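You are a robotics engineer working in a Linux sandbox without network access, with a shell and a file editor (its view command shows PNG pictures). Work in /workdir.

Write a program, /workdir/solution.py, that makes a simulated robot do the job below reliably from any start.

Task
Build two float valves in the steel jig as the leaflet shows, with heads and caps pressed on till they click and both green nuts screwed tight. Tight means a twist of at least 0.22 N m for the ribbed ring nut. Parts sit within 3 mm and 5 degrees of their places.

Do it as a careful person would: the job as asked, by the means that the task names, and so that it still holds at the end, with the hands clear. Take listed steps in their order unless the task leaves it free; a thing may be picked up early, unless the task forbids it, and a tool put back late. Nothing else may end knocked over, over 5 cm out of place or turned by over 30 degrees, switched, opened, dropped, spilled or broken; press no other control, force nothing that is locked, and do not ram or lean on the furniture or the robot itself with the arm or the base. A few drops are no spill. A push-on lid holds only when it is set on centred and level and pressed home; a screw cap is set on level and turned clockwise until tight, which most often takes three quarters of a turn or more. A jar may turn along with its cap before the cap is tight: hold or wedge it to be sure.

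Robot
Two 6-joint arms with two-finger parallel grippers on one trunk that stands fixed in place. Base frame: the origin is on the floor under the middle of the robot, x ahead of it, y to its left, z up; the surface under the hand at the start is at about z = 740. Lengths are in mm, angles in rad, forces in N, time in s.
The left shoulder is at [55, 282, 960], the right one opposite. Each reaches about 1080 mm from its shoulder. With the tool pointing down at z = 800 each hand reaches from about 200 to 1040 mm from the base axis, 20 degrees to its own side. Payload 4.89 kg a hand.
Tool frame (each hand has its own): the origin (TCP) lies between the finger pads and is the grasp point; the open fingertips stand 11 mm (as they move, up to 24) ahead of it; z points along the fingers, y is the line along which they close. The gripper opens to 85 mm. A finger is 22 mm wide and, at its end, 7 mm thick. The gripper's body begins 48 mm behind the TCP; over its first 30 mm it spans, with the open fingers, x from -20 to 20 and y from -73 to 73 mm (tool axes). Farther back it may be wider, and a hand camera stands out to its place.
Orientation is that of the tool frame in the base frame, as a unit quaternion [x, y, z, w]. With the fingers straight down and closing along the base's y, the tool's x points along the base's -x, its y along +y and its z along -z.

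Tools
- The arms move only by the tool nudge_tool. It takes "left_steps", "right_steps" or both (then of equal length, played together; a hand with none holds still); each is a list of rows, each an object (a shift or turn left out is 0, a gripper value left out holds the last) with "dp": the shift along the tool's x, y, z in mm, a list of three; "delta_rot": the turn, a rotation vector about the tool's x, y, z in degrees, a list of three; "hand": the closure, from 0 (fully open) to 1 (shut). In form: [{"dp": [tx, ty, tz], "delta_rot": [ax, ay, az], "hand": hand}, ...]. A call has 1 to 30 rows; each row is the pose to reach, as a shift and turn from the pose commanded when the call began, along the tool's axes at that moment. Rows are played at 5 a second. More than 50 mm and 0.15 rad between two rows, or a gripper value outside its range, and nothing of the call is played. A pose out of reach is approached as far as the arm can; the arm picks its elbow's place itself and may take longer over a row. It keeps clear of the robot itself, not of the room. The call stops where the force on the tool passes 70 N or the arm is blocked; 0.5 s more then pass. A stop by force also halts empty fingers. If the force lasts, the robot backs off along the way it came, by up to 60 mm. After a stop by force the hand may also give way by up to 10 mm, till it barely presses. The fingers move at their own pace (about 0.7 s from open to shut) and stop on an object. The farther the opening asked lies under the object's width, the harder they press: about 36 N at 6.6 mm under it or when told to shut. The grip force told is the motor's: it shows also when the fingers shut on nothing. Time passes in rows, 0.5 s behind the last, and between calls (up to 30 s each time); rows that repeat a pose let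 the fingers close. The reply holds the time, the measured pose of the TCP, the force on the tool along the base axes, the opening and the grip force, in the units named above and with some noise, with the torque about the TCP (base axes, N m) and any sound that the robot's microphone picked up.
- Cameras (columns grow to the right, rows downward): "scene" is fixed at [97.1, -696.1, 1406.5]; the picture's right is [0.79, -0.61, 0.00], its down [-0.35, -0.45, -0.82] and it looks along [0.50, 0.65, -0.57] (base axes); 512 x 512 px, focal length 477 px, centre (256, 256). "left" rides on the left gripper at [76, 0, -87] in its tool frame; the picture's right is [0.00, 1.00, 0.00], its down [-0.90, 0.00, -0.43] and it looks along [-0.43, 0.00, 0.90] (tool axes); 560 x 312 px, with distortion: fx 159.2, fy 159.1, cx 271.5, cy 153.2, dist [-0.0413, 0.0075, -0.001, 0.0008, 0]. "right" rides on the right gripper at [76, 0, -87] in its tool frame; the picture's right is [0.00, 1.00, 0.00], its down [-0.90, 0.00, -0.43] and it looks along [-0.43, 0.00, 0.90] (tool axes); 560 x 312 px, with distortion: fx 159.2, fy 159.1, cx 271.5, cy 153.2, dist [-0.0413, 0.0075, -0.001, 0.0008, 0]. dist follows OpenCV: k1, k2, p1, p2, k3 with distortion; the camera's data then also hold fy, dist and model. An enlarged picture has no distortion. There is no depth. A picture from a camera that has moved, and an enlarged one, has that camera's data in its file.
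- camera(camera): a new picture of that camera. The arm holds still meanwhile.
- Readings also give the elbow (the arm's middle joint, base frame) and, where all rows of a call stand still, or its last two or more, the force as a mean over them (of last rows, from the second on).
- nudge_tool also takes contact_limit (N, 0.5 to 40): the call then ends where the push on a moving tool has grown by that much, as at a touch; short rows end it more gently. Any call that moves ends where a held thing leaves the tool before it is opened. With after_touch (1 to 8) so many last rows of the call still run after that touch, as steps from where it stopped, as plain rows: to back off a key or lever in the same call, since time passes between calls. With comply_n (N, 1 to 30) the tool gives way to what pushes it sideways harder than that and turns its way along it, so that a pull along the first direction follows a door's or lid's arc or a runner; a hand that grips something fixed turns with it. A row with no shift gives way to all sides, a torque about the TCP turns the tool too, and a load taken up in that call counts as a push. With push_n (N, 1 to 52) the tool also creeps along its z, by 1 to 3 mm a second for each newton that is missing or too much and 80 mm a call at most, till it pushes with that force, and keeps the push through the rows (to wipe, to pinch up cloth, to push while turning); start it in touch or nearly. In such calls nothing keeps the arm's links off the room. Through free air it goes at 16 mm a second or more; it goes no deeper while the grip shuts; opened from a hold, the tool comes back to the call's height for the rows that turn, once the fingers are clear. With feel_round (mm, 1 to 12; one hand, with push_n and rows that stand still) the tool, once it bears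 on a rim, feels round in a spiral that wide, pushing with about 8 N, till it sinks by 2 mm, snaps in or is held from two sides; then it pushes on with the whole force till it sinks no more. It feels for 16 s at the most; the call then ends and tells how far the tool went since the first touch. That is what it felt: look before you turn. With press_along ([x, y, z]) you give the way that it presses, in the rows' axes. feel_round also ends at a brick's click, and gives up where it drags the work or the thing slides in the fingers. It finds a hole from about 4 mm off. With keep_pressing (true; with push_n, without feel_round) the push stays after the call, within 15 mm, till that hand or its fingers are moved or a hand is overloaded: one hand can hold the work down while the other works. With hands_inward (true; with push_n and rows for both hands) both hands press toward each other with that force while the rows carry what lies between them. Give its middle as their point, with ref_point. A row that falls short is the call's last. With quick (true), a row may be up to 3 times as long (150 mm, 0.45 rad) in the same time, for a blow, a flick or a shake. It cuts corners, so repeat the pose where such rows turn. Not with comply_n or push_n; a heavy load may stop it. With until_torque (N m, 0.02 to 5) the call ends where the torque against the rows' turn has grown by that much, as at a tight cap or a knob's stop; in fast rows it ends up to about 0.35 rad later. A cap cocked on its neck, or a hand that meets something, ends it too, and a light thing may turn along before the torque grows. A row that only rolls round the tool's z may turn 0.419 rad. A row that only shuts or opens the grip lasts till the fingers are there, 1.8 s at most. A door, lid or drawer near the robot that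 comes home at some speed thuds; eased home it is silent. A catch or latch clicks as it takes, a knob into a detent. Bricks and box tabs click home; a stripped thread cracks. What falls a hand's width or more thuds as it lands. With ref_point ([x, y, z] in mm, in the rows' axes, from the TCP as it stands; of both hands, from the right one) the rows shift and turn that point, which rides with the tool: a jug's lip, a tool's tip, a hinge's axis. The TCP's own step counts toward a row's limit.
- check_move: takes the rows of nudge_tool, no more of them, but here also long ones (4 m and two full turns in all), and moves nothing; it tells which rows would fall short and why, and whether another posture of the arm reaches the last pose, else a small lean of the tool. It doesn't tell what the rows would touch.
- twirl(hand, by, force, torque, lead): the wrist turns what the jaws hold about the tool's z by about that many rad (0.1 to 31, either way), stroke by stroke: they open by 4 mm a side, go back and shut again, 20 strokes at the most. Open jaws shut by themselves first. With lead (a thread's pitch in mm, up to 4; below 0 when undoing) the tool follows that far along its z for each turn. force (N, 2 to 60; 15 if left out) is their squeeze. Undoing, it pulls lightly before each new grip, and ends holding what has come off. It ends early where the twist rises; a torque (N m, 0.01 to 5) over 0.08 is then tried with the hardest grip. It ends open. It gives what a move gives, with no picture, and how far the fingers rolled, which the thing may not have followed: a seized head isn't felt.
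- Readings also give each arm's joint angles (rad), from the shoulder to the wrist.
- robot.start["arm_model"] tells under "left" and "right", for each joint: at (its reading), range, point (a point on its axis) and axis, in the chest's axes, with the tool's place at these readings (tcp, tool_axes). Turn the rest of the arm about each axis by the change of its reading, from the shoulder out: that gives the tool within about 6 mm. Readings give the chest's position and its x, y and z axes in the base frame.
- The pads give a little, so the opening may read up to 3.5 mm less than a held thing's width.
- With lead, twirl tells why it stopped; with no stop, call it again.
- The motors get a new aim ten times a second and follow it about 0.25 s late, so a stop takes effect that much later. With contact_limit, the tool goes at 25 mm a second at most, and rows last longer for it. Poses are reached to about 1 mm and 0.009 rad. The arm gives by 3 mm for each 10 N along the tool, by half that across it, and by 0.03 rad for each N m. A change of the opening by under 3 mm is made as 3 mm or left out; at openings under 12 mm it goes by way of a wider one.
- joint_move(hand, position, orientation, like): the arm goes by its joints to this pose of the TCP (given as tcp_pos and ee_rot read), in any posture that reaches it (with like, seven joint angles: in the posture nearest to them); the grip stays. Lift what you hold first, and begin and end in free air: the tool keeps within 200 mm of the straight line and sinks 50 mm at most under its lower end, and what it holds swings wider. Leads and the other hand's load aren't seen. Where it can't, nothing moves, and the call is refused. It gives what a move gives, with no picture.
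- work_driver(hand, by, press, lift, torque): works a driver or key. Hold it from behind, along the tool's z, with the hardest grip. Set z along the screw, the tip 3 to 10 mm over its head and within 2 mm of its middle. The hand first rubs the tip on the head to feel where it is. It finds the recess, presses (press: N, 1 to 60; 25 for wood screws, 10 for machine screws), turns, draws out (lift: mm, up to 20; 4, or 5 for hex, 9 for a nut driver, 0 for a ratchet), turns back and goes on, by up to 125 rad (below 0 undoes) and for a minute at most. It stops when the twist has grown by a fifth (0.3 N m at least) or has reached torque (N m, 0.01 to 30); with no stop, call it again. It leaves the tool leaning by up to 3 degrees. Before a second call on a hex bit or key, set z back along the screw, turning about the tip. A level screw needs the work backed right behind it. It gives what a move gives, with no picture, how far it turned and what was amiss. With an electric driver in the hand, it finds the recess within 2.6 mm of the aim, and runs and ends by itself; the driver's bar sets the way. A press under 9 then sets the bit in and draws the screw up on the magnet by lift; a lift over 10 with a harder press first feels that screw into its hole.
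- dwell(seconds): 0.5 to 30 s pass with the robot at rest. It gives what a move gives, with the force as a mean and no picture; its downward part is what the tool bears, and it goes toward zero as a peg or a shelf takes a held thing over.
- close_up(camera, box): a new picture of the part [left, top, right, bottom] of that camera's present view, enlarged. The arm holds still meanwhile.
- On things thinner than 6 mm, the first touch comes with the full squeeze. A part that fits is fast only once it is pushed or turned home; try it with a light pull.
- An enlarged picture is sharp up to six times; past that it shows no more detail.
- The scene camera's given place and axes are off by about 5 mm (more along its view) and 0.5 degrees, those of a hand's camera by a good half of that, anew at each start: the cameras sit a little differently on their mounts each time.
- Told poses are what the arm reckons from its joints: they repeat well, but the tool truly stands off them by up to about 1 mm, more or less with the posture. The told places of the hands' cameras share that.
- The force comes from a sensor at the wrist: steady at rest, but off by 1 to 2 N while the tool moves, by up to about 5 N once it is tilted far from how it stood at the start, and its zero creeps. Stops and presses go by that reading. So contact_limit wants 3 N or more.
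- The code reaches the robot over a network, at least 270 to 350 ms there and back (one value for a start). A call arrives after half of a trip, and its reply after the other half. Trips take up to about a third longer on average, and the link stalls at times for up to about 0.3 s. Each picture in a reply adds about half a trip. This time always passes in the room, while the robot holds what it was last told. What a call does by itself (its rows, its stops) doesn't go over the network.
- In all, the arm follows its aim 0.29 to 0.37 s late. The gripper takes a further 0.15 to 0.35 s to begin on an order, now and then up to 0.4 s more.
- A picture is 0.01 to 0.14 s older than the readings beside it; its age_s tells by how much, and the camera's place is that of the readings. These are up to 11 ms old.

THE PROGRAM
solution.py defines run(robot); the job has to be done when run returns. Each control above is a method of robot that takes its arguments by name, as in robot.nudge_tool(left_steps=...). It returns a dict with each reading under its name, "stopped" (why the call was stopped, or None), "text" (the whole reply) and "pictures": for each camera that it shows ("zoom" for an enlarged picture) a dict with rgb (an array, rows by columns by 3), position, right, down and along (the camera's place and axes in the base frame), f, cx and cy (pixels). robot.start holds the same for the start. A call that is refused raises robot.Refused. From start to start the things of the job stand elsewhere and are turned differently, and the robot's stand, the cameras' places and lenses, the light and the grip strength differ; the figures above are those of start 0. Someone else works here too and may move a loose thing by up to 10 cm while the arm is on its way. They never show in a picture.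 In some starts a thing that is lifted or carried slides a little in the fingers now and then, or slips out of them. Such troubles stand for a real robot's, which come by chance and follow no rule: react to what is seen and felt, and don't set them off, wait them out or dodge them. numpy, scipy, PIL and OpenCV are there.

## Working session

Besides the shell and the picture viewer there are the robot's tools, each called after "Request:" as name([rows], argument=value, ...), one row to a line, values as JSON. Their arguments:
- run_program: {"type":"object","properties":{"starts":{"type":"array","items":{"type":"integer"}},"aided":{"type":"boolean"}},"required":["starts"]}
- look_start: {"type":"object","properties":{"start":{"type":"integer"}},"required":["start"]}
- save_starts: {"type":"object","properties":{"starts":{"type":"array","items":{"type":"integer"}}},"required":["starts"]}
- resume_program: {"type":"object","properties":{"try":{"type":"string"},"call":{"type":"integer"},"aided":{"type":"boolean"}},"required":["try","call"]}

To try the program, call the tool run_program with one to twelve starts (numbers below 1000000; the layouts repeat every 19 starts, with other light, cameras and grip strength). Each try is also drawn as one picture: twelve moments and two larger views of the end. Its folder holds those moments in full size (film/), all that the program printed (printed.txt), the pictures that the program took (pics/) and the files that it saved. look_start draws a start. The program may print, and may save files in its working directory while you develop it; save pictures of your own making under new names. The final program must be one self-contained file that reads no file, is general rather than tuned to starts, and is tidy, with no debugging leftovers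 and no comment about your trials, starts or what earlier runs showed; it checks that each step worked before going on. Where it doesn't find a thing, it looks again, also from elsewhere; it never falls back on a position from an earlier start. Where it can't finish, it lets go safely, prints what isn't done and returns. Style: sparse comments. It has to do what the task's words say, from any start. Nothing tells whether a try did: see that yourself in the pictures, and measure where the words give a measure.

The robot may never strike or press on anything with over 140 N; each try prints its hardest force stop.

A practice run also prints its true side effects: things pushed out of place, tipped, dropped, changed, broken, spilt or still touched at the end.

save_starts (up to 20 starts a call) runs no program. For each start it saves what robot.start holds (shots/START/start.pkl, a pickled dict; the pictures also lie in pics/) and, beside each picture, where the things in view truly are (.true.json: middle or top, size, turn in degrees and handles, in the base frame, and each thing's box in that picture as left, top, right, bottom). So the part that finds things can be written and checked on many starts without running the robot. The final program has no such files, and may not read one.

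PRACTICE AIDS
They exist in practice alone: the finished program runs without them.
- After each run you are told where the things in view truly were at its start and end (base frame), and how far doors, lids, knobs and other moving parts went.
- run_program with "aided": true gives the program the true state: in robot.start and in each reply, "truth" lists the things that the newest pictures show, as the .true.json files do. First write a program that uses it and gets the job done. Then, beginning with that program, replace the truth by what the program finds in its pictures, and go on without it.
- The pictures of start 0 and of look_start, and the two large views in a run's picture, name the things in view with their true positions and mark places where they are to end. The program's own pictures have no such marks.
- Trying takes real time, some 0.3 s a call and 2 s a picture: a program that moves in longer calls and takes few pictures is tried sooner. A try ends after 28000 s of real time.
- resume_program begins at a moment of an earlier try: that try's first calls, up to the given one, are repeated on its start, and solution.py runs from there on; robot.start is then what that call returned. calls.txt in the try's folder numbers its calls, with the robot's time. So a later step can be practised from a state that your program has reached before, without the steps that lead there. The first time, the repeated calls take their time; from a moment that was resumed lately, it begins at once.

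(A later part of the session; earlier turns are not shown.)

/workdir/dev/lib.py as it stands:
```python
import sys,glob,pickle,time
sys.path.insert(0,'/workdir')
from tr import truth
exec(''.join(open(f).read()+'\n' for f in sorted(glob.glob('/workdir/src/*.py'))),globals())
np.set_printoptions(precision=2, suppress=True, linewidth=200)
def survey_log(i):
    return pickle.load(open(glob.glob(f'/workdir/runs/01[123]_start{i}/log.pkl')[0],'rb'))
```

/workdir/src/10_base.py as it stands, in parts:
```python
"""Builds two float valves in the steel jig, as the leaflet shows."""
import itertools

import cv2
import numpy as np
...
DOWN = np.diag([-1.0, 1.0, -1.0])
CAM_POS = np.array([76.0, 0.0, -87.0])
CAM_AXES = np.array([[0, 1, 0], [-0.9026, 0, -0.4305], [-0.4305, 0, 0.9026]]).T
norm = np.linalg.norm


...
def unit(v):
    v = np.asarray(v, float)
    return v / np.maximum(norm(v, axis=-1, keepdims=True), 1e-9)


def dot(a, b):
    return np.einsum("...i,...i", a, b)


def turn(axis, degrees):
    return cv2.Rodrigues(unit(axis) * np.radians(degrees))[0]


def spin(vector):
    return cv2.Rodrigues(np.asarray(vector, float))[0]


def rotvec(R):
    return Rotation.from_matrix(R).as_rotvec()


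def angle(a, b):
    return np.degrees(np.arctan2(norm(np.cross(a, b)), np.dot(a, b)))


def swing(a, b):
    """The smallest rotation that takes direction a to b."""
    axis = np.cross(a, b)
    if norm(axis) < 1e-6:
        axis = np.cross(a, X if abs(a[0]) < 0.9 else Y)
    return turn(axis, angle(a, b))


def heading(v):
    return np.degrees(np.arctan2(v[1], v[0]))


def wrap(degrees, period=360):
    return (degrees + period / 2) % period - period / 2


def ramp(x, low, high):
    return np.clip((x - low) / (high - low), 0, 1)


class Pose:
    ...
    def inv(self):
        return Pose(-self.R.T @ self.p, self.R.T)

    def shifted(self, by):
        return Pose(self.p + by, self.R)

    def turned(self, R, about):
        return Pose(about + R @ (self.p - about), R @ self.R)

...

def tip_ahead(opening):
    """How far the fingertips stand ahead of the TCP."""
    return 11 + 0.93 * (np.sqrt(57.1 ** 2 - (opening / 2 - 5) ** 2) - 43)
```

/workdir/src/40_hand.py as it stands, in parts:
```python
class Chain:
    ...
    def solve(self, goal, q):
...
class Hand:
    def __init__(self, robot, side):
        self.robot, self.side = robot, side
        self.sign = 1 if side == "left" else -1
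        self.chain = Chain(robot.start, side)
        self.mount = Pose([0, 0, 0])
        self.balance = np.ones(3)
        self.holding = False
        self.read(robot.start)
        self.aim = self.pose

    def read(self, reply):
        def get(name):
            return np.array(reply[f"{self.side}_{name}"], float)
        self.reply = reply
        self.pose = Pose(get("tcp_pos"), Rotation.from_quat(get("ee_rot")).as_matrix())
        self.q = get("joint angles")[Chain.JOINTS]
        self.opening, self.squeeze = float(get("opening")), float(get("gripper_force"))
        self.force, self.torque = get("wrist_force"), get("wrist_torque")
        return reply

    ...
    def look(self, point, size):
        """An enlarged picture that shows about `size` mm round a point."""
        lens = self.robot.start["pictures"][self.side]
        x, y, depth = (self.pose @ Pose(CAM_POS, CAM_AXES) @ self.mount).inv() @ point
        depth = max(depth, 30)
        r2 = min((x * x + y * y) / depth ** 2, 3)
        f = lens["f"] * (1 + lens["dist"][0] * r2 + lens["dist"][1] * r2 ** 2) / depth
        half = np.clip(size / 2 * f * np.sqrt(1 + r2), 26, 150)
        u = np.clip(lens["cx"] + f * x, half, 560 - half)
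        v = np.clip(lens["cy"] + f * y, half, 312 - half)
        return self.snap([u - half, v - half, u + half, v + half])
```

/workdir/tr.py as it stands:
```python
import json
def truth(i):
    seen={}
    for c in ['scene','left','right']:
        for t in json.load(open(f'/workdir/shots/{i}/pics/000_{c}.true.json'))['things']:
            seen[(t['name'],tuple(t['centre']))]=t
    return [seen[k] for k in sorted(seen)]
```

```bash
cd /workdir
cat > src/20_view.py <<'E'


class View:
    """An enlarged picture of a hand's camera."""

    def __init__(self, picture, hand):
        self.hand, self.opening = hand, hand.opening
        self.rgb = np.asarray(picture["rgb"])
        self.size = np.array(self.rgb.shape[1::-1])
        self.f, self.centre = picture["f"], np.array([picture["cx"], picture["cy"]]) - 0.5
        axes = np.array([picture["right"], picture["down"], picture["along"]]).T
        self.tool = Pose(picture["position"], Rotation.from_matrix(axes).as_matrix()) @ MOUNT.inv()
        self.picture = picture
        self.shares = {}

    @property
    def camera(self):
        return self.tool @ self.hand.mount

    def project(self, points):
        local = self.camera.inv() @ points
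        return self.f * local[..., :2] / np.maximum(local[..., 2:], 1) + self.centre

    def shows(self, points, margin=2):
        pixels = self.project(points)
        return ((pixels > margin) & (pixels < self.size - 1 - margin)).all(-1)

    def flatten(self, image, origin, step, size, **options):
        """The picture laid onto a level grid that begins at `origin`."""
        back = self.camera.inv()
        lens = np.array([[self.f, 0, self.centre[0]], [0, self.f, self.centre[1]], [0, 0, 1]])
        H = lens @ np.c_[back.R[:, :2] * step, back @ origin]
        return cv2.warpPerspective(image, H, tuple(size), flags=cv2.INTER_LINEAR | cv2.WARP_INVERSE_MAP, **options)

    @cached_property
    def balanced(self):
        return cv2.GaussianBlur((self.rgb * self.hand.balance).astype(np.float32), (0, 0), 0.7)

    @cached_property
    def hsv(self):
        return cv2.split(cv2.cvtColor(cv2.GaussianBlur(self.balanced, (0, 0), 0.7), cv2.COLOR_RGB2HSV))

    @cached_property
    def tones(self):
        """Lightness and two colour axes, in which equal steps are about equally plain."""
        r, g, b = cv2.split(np.log(self.balanced + 0.25))
        return cv2.merge([(r + g + b) / 3, 1.5 * (r - g), 1.2 * ((r + g) / 2 - b)])

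    def share(self, colour):
        """How well each pixel fits a colour, from 0 to 1."""
        if colour not in self.shares:
            hue, saturation, value = self.hsv
            middle, width, saturations, values = COLOURS[colour]
            fits = ramp(np.abs(wrap(hue - middle)), width + 6, width)
            for x, (a, b, c, d) in ((saturation, saturations), (value, values)):
                fits = fits * ramp(x, a, b) * ramp(x, d, c)
            self.shares[colour] = fits.astype(np.float32)
        return self.shares[colour]

    def white_balance(self):
        """Gains that make the brightest greys neutral and the bench top's green 1."""
        pixels = cv2.GaussianBlur(self.rgb.astype(np.float32), (0, 0), 1.5).reshape(-1, 3)
        greys = pixels[np.ptp(pixels, axis=1) < 0.2 * pixels.max(1)]
        white = greys[greys.sum(1) > np.percentile(greys.sum(1), 95)].mean(0)
        r, g, b = (pixels / white).T
        return 1 / white / np.median(g[(g > 1.06 * r) & (g > 1.04 * b)])


def sample(image, pixels):
    flat = pixels.reshape(-1, pixels.shape[-2], 2).astype(np.float32)
    found = cv2.remap(image, flat, None, cv2.INTER_LINEAR, borderMode=cv2.BORDER_REPLICATE)
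    return found.reshape(pixels.shape[:-1] + image.shape[2:])
E
python - <<'E'
s=open('/workdir/src/10_base.py').read()
s=s.replace("import itertools\n","import itertools\nfrom functools import cached_property, lru_cache\n")
s=s.replace("""CAM_POS = np.array([76.0, 0.0, -87.0])
CAM_AXES = np.array([[0, 1, 0], [-0.9026, 0, -0.4305], [-0.4305, 0, 0.9026]]).T
norm = np.linalg.norm
""","""TABLE, MAT = 740.0, 746.0
norm = np.linalg.norm

# Hue and its tolerance, then where saturation and brightness fade in and out.
COLOURS = {
    "red": (0, 9, (0.3, 0.5, 2, 3), (0.1, 0.2, 8, 9)),
    "orange": (23, 8, (0.4, 0.55, 2, 3), (0.2, 0.35, 8, 9)),
    "yellow": (46, 8, (0.4, 0.55, 2, 3), (0.2, 0.35, 8, 9)),
    "green": (135, 20, (0.28, 0.42, 2, 3), (0.1, 0.2, 8, 9)),
    "blue": (218, 14, (0.38, 0.55, 2, 3), (0.1, 0.2, 8, 9)),
    "beige": (45, 18, (0.08, 0.13, 0.42, 0.55), (0.2, 0.35, 8, 9)),
    "white": (0, 180, (-2, -1, 0.08, 0.14), (0.7, 1.0, 8, 9)),
    "grey": (0, 180, (-2, -1, 0.08, 0.13), (0.3, 0.45, 1.5, 2.0)),
    "black": (0, 180, (-2, -1, 0.3, 0.5), (-2, -1, 0.2, 0.3)),
}
""")
s=s.replace("""def tip_ahead(""","""MOUNT = Pose([76, 0, -87], turn(Y, -25.44) @ turn(Z, 90))


def tip_ahead(""")
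open('/workdir/src/10_base.py','w').write(s)
s=open('/workdir/src/40_hand.py').read()
s=s.replace("""        self.mount = Pose([0, 0, 0])
        self.balance = np.ones(3)
        self.holding = False
        self.read(robot.start)
        self.aim = self.pose
""","""        self.lens = robot.start["pictures"][side]
        self.mount, self.balance, self.bias = MOUNT, np.ones(3), np.zeros(3)
        self.holding = False
        self.read(robot.start)
        self.bias = self.lens["position"] - self.pose @ MOUNT.p
        self.aim = self.pose = self.pose.shifted(self.bias)
""")
s=s.replace('self.pose = Pose(get("tcp_pos"), ','self.pose = Pose(get("tcp_pos") + self.bias, ')
s=s.replace("""        lens = self.robot.start["pictures"][self.side]
        x, y, depth = (self.pose @ Pose(CAM_POS, CAM_AXES) @ self.mount).inv() @ point""","""        lens = self.lens
        x, y, depth = (self.pose @ self.mount).inv() @ point""")
open('/workdir/src/40_hand.py','w').write(s)
E
cat >> dev/lib.py <<'E'
from PIL import Image, ImageDraw
class FakeHand:
    def __init__(s,side): s.side=side; s.mount=MOUNT; s.balance=np.ones(3); s.opening=85; s.sign=1 if side=='left' else -1
def views_of(L,hands):
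    out=[]
    for l in L:
        h=hands[l['side']]; h.opening=l.get('opening',85); v=View(l['pic'],h); v.tag=l['tag']; v.log=l; out.append(v)
    return out
def survey_views(i):
    hands={s:FakeHand(s) for s in ('left','right')}
    V=views_of(survey_log(i),hands)
    for v in V:
        if v.tag=='mid': v.hand.balance=v.white_balance()
    return hands,V
def run_views(name,start):
    hands,_=survey_views(start)
    return hands,views_of(pickle.load(open(f'/workdir/runs/{name}/log.pkl','rb')),hands)
def montage(ims,cols,out='/tmp/a.png'):
    w=max(i.size[0] for i in ims); h=max(i.size[1] for i in ims)
    W=Image.new('RGB',(w*cols,h*((len(ims)+cols-1)//cols)))
    for j,i in enumerate(ims): W.paste(i,((j%cols)*w,(j//cols)*h))
    W.save(out)
E
cat > /tmp/c.py <<'E'
exec(open('/workdir/dev/lib.py').read())
print(MOUNT.R)
PAL=dict(red=(255,0,0),orange=(255,130,0),yellow=(255,255,0),green=(0,255,0),blue=(0,60,255),beige=(150,110,60),white=(255,255,255),grey=(0,200,200),black=(255,0,255))
ims=[]
for i,k in ((0,2),(0,9),(1,5),(1,8),(9,2),(9,9),(17,5),(17,12),(8,1),(13,8)):
    hands,V=survey_views(i); v=V[k]
    ims.append(Image.fromarray(v.rgb))
    S=np.array([v.share(c)*(0.7 if c=='grey' else 1) for c in PAL]); b=S.argmax(0)
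    ims.append(Image.fromarray((np.array(list(PAL.values()))[b]*S.max(0)[...,None]).astype(np.uint8)))
montage(ims,4)
E
python /tmp/c.py
```

```text
[[ 0.   -0.9  -0.43]
 [ 1.    0.    0.  ]
 [ 0.   -0.43  0.9 ]]
```

View /tmp/a.png

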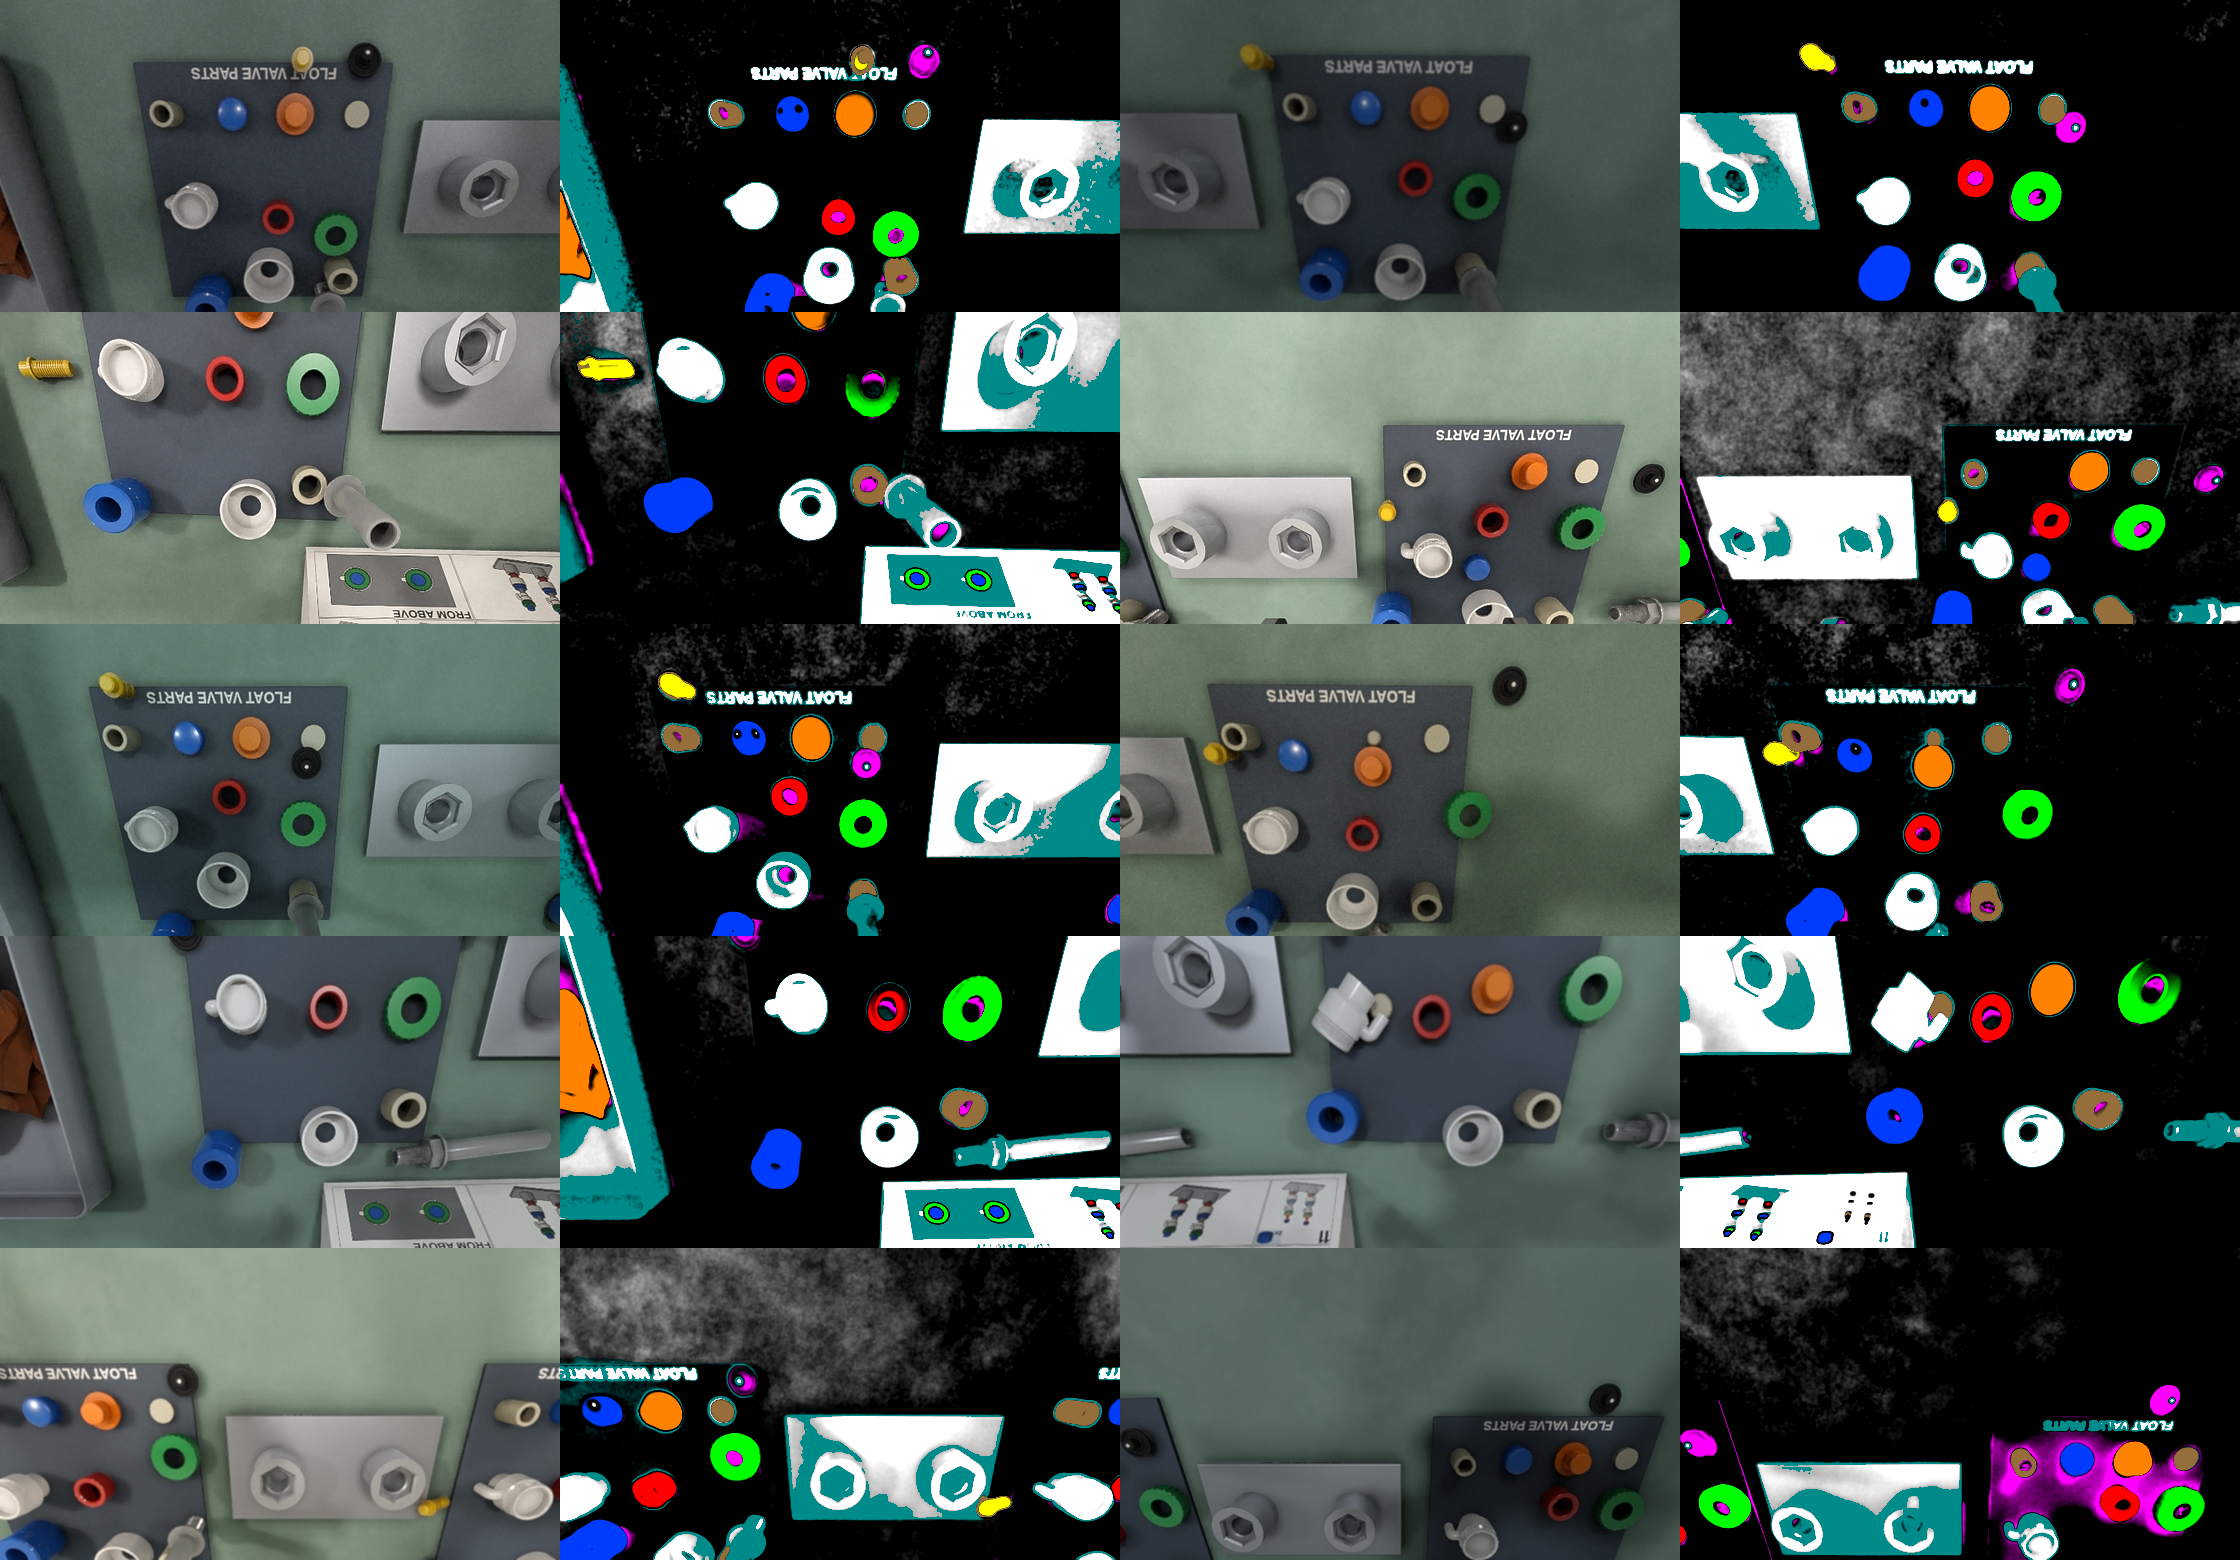

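```bash
cd /workdir; python - <<'E'
s=open('/workdir/src/10_base.py').read()
s=s.replace('"white": (0, 180, (-2, -1, 0.08, 0.14)','"white": (0, 180, (-2, -1, 0.07, 0.11)').replace('"grey": (0, 180, (-2, -1, 0.08, 0.13)','"grey": (0, 180, (-2, -1, 0.07, 0.11)').replace('"black": (0, 180, (-2, -1, 0.3, 0.5), (-2, -1, 0.2, 0.3))','"black": (0, 180, (-2, -1, 0.13, 0.24), (-2, -1, 0.25, 0.38))')
open('/workdir/src/10_base.py','w').write(s)
E
cat > src/15_shapes.py <<'E'


def circle(count):
    around = (np.arange(count) + 0.5) * 2 * np.pi / count
    return np.c_[np.cos(around), np.sin(around), np.zeros(count)]


def line(a, b, step):
    count = max(1, int(norm(np.subtract(b, a)) / step + 0.5))
    return a + np.outer((np.arange(count) + 0.5) / count, np.subtract(b, a))


def edge_rows(points, tangents, outward, play):
    """Rows of: place, direction, the way out of the body (zero on a crease), likely error."""
    rows = np.zeros((len(points), 10))
    rows[:, :3], rows[:, 3:6], rows[:, 6:9], rows[:, 9] = points, tangents, outward, play
    return rows


class Turned:
    """A body of revolution, from the corners (radius, height, chamfer) of its section."""
    CELL = 0.2

    def __init__(self, name, colour, corners, lines=(), vague=(0, 0)):
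        self.name, self.colour, self.lines, self.vague = name, colour, lines, vague
        plain, section = np.array([corner[:2] for corner in corners], float), []
        for i, corner in enumerate(corners):
            ways = (plain[i - 1], plain[(i + 1) % len(plain)]) if corner[2:] else (plain[i],)
            section += [plain[i] + unit(way - plain[i]) * sum(corner[2:]) for way in ways]
        self.section = np.array(section)
        self.sides = np.roll(self.section, -1, 0) - self.section
        self.radius, self.height = self.section.max(0)
        self.middle = Z * self.height / 2
        self.size = np.hypot(self.radius, self.height / 2)

    @cached_property
    def field(self):
        r, z = np.meshgrid(np.arange(0, self.radius + 12, self.CELL), np.arange(-12, self.height + 12, self.CELL))
        at, gap, inside = np.dstack([r, z]), np.inf, False
        for a, side in zip(self.section, self.sides):
            if a[0] or side[0]:
                along = np.clip(dot(at - a, side) / dot(side, side), 0, 1)
                gap = np.minimum(gap, norm(at - a - along[..., None] * side, axis=-1))
                if side[1]:
                    crosses = (z > a[1]) != (z > a[1] + side[1])
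                    inside ^= crosses & (r < a[0] + side[0] * (z - a[1]) / side[1])
        return np.where(inside, -gap, gap).astype(np.float32)

    def distance(self, points):
        column = np.hypot(points[..., 0], points[..., 1]) / self.CELL
        row = (points[..., 2] + 12) / self.CELL
        i, j = np.clip(row, 0, len(self.field) - 1), np.minimum(column, self.field.shape[1] - 1)
        beyond = np.hypot(row - i, column - j) * self.CELL
        return self.field[(i + 0.5).astype(int), (j + 0.5).astype(int)] + beyond

    @cached_property
    def cloud(self):
        rings = [point for a, side in zip(self.section, self.sides) for point in [a, *line(a, a + side, 3)]]
        return np.vstack([circle(int(2 * r) + 1) * r + Z * z for r, z in rings])

    def edges(self, eye):
        normals = unit(self.sides[:, ::-1] * [1, -1])
        lengths = norm(self.sides, axis=1)
        rows = []
        for i, (r, z) in enumerate(self.section):
            if r > 0 and not self.vague[0] < z < self.vague[1]:
                out = circle(int(np.clip(3 * r, 16, 64)))
                points = out * r + Z * z
                before, after = (out * n[0] + Z * n[1] for n in (normals[i - 1], normals[i]))
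                a, b = dot(before, unit(eye - points)), dot(after, unit(eye - points))
                convex = dot(self.sides[i - 1], normals[i]) > 0
                rim = (a * b < 0) & convex
                play = 0.45 if min(lengths[i - 1], lengths[i]) < 2.5 else 0.25
                found = edge_rows(points, np.cross(Z, out), (before + after) * rim[:, None], np.where(rim, 0.12, play))
                rows.append(found[rim | (np.minimum(a, b) > 0.22)])
            n = normals[i]
            cosine = (n[0] * r + n[1] * (z - eye[2])) / (n[0] * np.hypot(*eye[:2]) + 1e-9)
            if lengths[i] > 2.5 and n[0] > 0.1 and abs(cosine) < 1:
                steps = line(self.section[i], self.section[i] + self.sides[i], 2.5)
                for sign in (1, -1):
                    out = turn(Z, heading(eye) + sign * np.degrees(np.arccos(cosine))) @ X
                    rows.append(edge_rows(steps[:, :1] * out + steps[:, 1:] * Z, n[0] * Z - n[1] * out,
                                          n[0] * out + n[1] * Z, 0.12))
        rows += [edge_rows(line(a, b, 2), unit(b - a), 0, 0.15) for a, b in self.lines]
        return np.vstack(rows)


class Head(Turned):
    """The valve's head: a turned body with a bent spout on its x side."""
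    BORE = 5.5
    PATH = np.array([[20, 0, 29], [25.5, 0, 28.6], [28.3, 0, 26.3], [29, 0, 23], [29, 0, 4]])

    def __init__(self, *section, **details):
        super().__init__(*section, **details)
        self.size += 8

    def distance(self, points):
        gap = np.inf
        for a, b in zip(self.PATH, self.PATH[1:]):
            along = np.clip(dot(points - a, b - a) / dot(b - a, b - a), 0, 1)
            gap = np.minimum(gap, norm(points - a - along[..., None] * (b - a), axis=-1))
        spout = np.maximum(gap - self.BORE, self.PATH[-1, 2] - points[..., 2])
        return np.minimum(super().distance(points), spout)

    @cached_property
    def cloud(self):
        rings = [centre + circle(12) @ swing(Z, unit(b - a)).T * self.BORE
                 for a, b in zip(self.PATH, self.PATH[1:]) for centre in [*line(a, b, 3), b]]
        return np.vstack([super().cloud, *rings])

    def edges(self, eye):
        rows = [super().edges(eye)]
        for a, b in zip(self.PATH, self.PATH[1:]):
            centres = line(a, b, 1.5)
            across = unit(np.cross(b - a, eye - centres))
            rows += [edge_rows(centres + out * self.BORE, unit(b - a), out, 0.15) for out in (across, -across)]
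        out = circle(20)
        end = self.PATH[-1] + out * self.BORE
        rim = dot(out, eye - end) * dot(-Z, eye - end) < 0
        return np.vstack(rows + [edge_rows(end, np.cross(Z, out), out - Z, 0.15)[rim]])


class Blocks:
    """A body made of boxes, each given by two corners."""

    def __init__(self, boxes):
        boxes = np.sort(np.array(boxes, float), axis=1)
        self.centres, self.halves = boxes.mean(1), (boxes[:, 1] - boxes[:, 0]) / 2
        low, high = boxes[:, 0].min(0), boxes[:, 1].max(0)
        self.middle, self.size = (low + high) / 2, norm(high - low) / 2

    def distance(self, points):
        gap = np.inf
        for centre, half in zip(self.centres, self.halves):
            x, y, z = (np.abs(points[..., k] - centre[k]) - half[k] for k in range(3))
            outside = np.sqrt(np.maximum(x, 0) ** 2 + np.maximum(y, 0) ** 2 + np.maximum(z, 0) ** 2)
            gap = np.minimum(gap, outside + np.minimum(np.maximum(np.maximum(x, y), z), 0))
        return gap

    @cached_property
    def cloud(self):
        points = []
        for centre, half in zip(self.centres, self.halves):
            grid = np.stack(np.meshgrid(*(np.linspace(-1, 1, int(h / 3) + 2) for h in half)), -1).reshape(-1, 3)
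            points.append(centre + half * grid[np.abs(grid).max(1) == 1])
        return np.vstack(points)


@lru_cache(maxsize=None)
def gripper(opening, whole=True):
    """The fingers at an opening in whole mm; with `whole`, also the palm, camera and wrist."""
    h, t = opening / 2, tip_ahead(opening)
    finger = [[(-11, h, t - 37.5), (11, h + 7, t)], [(-8, h + 7, t - 45), (8, h + 14.5, t - 6)],
              [(-14, h + 7, t - 56), (14, h + 24, t - 36)], [(-14, h + 7, t - 70), (14, h + 33, t - 45)]]
    body = []
    if whole:
        finger += [[(-19.5, h + 1, t - 62), (19.5, h + 16, t - 40)], [(-20, 0, -100), (20, min(h + 42, 73), -48)]]
        body = [[(-38, -38, -170), (38, 38, -88)], [(30, -14, -120), (101, 14, -82)]]
    return Blocks(finger + [np.array(box) * [1, -1, 1] for box in finger] + body)


def polygon(radius, z, count):
    corners = circle(count) @ turn(Z, 180 / count).T * radius + Z * z
    return list(zip(corners, np.roll(corners, 1, 0)))


TUBE = Turned("tube", "grey", [(8, 0), (10.4, 0, 1), (10.4, 36), (16.2, 36), (16.2, 46), (20, 46), (20, 49, 0.6),
                               (11, 49), (11, 170, 0.6), (8, 170, 0.6)], vague=(30, 45))
COLLAR = Turned("collar", "red", [(11.75, 0, 1), (17, 0, 1), (17, 24, 1), (11.75, 24, 1)])
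GUARD = Turned("guard", "white", [(11.75, 0, 1), (28.5, 0, 1), (28.5, 36), (26.5, 36), (26.5, 3.5), (11.75, 3.5)])
FLOAT = Turned("float", "blue", [(12.25, 0, 1), (24.3, 0, 2), (24.3, 50, 2), (12.25, 50)])
FILTER = Turned("filter", "yellow", [(0, 0), (6.7, 0, 2), (6.7, 32), (9, 32), (9, 34), (6.2, 34), (6.2, 44, 0.7), (0, 44)])
HEAD = Head("head", "white", [(11.3, 0, 1.2), (14.5, 0), (14.5, 15.5), (21, 19.5), (21, 37), (20, 37), (20, 52, 0.8),
                              (16.8, 52, 0.8), (16.8, 43), (0, 43), (0, 31), (11.3, 31)])
DIAPHRAGM = Turned("diaphragm", "black", [(0, 0), (16, 0), (16, 4), (5.4, 4), (5.4, 14), (0, 14)], polygon(1.5, 14.2, 8))
INSERT = Turned("insert", "orange", [(7, 0, 1), (16, 0, 1), (16, 5), (18.5, 5), (18.5, 8.5), (11, 8.5), (11, 27, 0.8),
                                     (0, 27), (0, 12), (7, 12)])
NUT = Turned("nut", "green", [(20.5, 0), (24.7, 0), (24.7, 16, 0.8), (12, 16), (12, 13), (20.5, 13)])
CAP = Turned("cap", "blue", [(11.2, 0, 1), (14.4, 0), (14.4, 16, 2), (0, 16), (0, 13), (11.2, 13)])
SOCKET = Turned("socket", "grey", [(11, 0), (26.5, 0), (26.5, 50), (15, 50), (15, 40), (11, 40)], polygon(20, 50.1, 6))
E
cat > src/25_fit.py <<'E'


class Thing:
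    def __init__(self, shape, pose):
        self.shape, self.pose = shape, pose
        self.support = 0

    @property
    def middle(self):
        return self.pose @ self.shape.middle

    @property
    def top(self):
        return self.pose @ (Z * self.shape.height)

    @property
    def cloud(self):
        return self.pose @ self.shape.cloud

    @property
    def tilt(self):
        return angle(self.pose.axis, Z)

    def distance(self, points):
        return self.shape.distance(self.pose.inv() @ points)

    def nearest(self, points, rays, begin, step):
        """How near to the body, or how deep into it, each ray from a point comes."""
        along = dot(self.middle - points, rays)
        half = np.sqrt(np.maximum(self.shape.size ** 2 + along ** 2 - norm(self.middle - points, axis=1) ** 2, 0))
        first = np.maximum(along - half, begin)
        meets = along + half > first
        gaps = np.full(len(points), np.inf)
        if meets.any():
            back = self.pose.inv()
            steps = first[meets, None] + np.arange(0, (along + half - first)[meets].max(), step)
            local = (back @ points[meets])[:, None] + (rays[meets] @ back.R.T)[:, None] * steps[..., None]
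            gaps[meets] = self.shape.distance(local.astype(np.float32)).min(1)
        return gaps


class Edges:
    """The edges of a thing that a view should show."""

    def __init__(self, thing, view, others):
        self.thing, self.view = thing, view
        eye = view.camera.p
        rows = thing.shape.edges(thing.pose.inv() @ eye)
        rows = rows[view.shows(thing.pose @ rows[:, :3], 5)]
        fingers = Thing(gripper(round(view.opening), False), view.tool)
        for body, depth, step in [(thing, -0.35, 1), (fingers, 0.8, 4)] + [(other, 0.3, 2) for other in others]:
            points = thing.pose @ rows[:, :3]
            rows = rows[body.nearest(points, unit(eye - points), 0.5, step) > depth]
        self.points, self.tangents, outward, self.play = rows[:, :3], rows[:, 3:6], rows[:, 6:9], rows[:, 9]
        points = thing.pose @ self.points
        across = unit(np.cross(points - eye, self.tangents @ thing.pose.R.T))
        side = np.sign(dot(across, outward @ thing.pose.R.T))
        across *= np.where(side < 0, -1, 1)[:, None]
        beside = points + across
        self.outline = (side != 0) & (thing.nearest(beside, unit(beside - eye), -2 * thing.shape.size, 1.5) > 0)
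        self.across = across @ thing.pose.R

    def __len__(self):
        return len(self.points)

    def match(self, reach):
        """Looks for each edge up to `reach` mm beside its place."""
        view, pose = self.view, self.thing.pose
        points = pose @ self.points
        pixels = view.project(points)
        along = unit(view.project(pose @ (self.points + 0.1 * self.tangents)) - pixels)
        normals = along[:, ::-1] * [1, -1]
        scale = dot(view.project(pose @ (self.points + self.across)) - pixels, normals)
        self.normals, self.scale = normals * np.sign(scale)[:, None], np.maximum(np.abs(scale), 0.2)
        self.width = np.maximum(reach * self.scale, 1.8)
        offsets = np.arange(-np.ceil(self.width.max()) - 3, np.ceil(self.width.max()) + 4)
        lines = pixels[:, None] + self.normals[:, None] * offsets[:, None]
        tones = sum(sample(view.tones, lines + k * along[:, None]) for k in (-1.5, 0, 1.5)) / 3
        steps = norm(tones[:, 2:] - tones[:, :-2], axis=-1)
        before, step, after = steps[:, :-2], steps[:, 1:-1], steps[:, 2:]
        share = sample(view.share(self.thing.shape.colour), lines)
        inside = np.maximum(share[:, :-4], share[:, 1:-3])
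        drop = np.clip(inside - share[:, 4:], 0, 1)
        fitting = np.where(self.outline[:, None], 0.15 + 0.25 * inside + 0.6 * drop, 1)
        offsets = offsets[2:-2] + np.clip((after - before) / (2 * np.maximum(2 * step - before - after, 1e-6)), -1, 1)
        plain = ramp(step, 0.012, 0.05) * (step >= before) * (step > after)
        merit = plain * fitting * step / (step + 0.08) * np.exp(-(offsets / self.width[:, None]) ** 2)
        best = np.arange(len(points)), merit.argmax(1)
        self.goals = pixels + self.normals * offsets[best][:, None]
        self.trust = plain[best] * np.sqrt(fitting[best]) * (np.abs(offsets[best]) < 1.3 * self.width)

    def misses(self):
        return dot(self.goals - self.view.project(self.thing.pose @ self.points), self.normals)

    def equations(self):
        """Weighted misses, and how they change with the thing's pose and with the camera's."""
        camera, points = self.view.camera, self.thing.pose @ self.points
        local = camera.inv() @ points
        pull = np.c_[self.normals, -dot(self.normals, local[:, :2]) / local[:, 2]] * self.view.f / local[:, 2:]
        world = pull @ camera.R.T
        misses = self.misses()
        weights = self.trust / np.hypot(0.35, self.play * self.scale) / (1 + (2.2 * misses / self.width) ** 2)
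        weights *= 0.4 / np.sqrt(1 + len(self) / 200)
        slopes = np.c_[world, np.cross(points - self.thing.middle, world), -pull, -np.cross(local, pull)]
        return slopes * weights[:, None], misses * weights

    def support(self):
        near = np.exp(-(self.misses() / np.hypot(1.1, 2 * self.play * self.scale)) ** 2) * self.trust
        weights = np.where(self.outline, 1, 0.5)
        return near @ weights, weights.sum()


def fit(thing, views, others=(), reach=5, freedom=(10, 10, 10, 20, 20, 20), frame=np.eye(3), remount=None):
    """Moves a thing till its edges lie on those in the views. `freedom` tells in mm and degrees
    how far it may be off along the axes of `frame`; `remount` also adjusts that hand's camera."""
    firmness = 1 / np.r_[freedom[:3], np.radians(freedom[3:]), [3] * 3, np.radians([0.4] * 3)]
    axes = np.eye(12)
    axes[:3, :3] = axes[3:6, 3:6] = frame.T
    count = 12 if remount else 6
    prior = (firmness[:, None] * axes)[:count, :count]
    moved, seen = np.zeros(count), []
    reaches = [reach] + [r for r in (9, 6, 4, 2.5, 1.5) if r <= reach] + [0.9, 0.9]
    for stage, reach in enumerate(reaches):
        if stage % 2 == 0:
            seen = [edges for edges in (Edges(thing, view, others) for view in views) if len(edges) > 8]
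        if not seen:
            thing.support = 0
            return thing
        for edges in seen:
            edges.match(reach)
        for _ in range(3):
            slopes, misses = (np.concatenate(part) for part in zip(*(edges.equations() for edges in seen)))
            slopes = slopes[:, :count]
            step = np.linalg.solve(slopes.T @ slopes + prior.T @ prior, slopes.T @ misses - prior.T @ prior @ moved)
            moved += step
            thing.pose = thing.pose.turned(spin(step[3:6]), thing.middle).shifted(step[:3])
            if remount:
                remount.mount = remount.mount @ Pose(step[6:9], spin(step[9:]))
    found, expected = np.sum([edges.support() for edges in seen], axis=0)
    thing.support = found / (expected + 5)
    return thing
E
cat >> dev/lib.py <<'E'
SH=dict(tube=TUBE,collar=COLLAR,guard=GUARD,float=FLOAT,filter=FILTER,head=HEAD,diaph=DIAPHRAGM,diaphragm=DIAPHRAGM,insert=INSERT,nut=NUT,cap=CAP)
def overlay(v,things,others=(),zoom=2,crop=None,text='',gain=1.0):
    im=Image.fromarray(np.clip(v.rgb*gain,0,255).astype(np.uint8)).resize((int(v.size[0]*zoom),int(v.size[1]*zoom)),Image.BICUBIC); d=ImageDraw.Draw(im)
    for t in things:
        e=Edges(t,v,[o for o in others if o is not t])
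        for (x,y),o in zip((v.project(t.pose@e.points)+0.5)*zoom-0.5,e.outline):
            d.rectangle([round(x),round(y),round(x)+(zoom>1.2),round(y)+(zoom>1.2)],fill=(255,0,255) if o else (0,255,255))
    if crop:
        c=(v.project(things[0].middle)*zoom).astype(int); c=np.clip(c,crop//2,np.maximum(np.array(im.size)-crop//2,crop//2)); im=im.crop((c[0]-crop//2,c[1]-crop//2,c[0]+crop//2,c[1]+crop//2))
    ImageDraw.Draw(im).text((3,2),text,fill=(255,255,0))
    return im
E
cat > /tmp/c.py <<'E'
exec(open('/workdir/dev/lib.py').read())
hands,V=run_views('014_start0',0)
ims=[]
for side,y in (('right',-90),('left',20)):
    W=[v for v in V if v.tag=='cal' and v.hand.side==side]
    t=Thing(SOCKET,Pose([610,y,750]))
    t0=time.time()
    fit(t,W,reach=6,freedom=(10,10,10,.01,.01,5),remount=hands[side])
    m=MOUNT.inv()@hands[side].mount
    print(side,t.pose.p,heading(t.pose.R[:,0]),t.support,m.p,np.degrees(rotvec(m.R)),time.time()-t0)
    ims+=[overlay(v,[t],crop=520,gain=1.5) for v in W[:4]+W[6:]]
montage(ims,4)
E
python /tmp/c.py
```

```text
right [610.39 -90.5  748.18] -0.993008538841407 0.14612716939899756 [ 0.69  0.91 -1.81] [0.38 0.1  0.02] 0.2229318618774414
left [609.24  21.44 750.19] -0.14970096974349334 0.5149428922917426 [3.08 0.97 3.56] [ 0.08 -0.1  -0.08] 0.1963050365447998
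```

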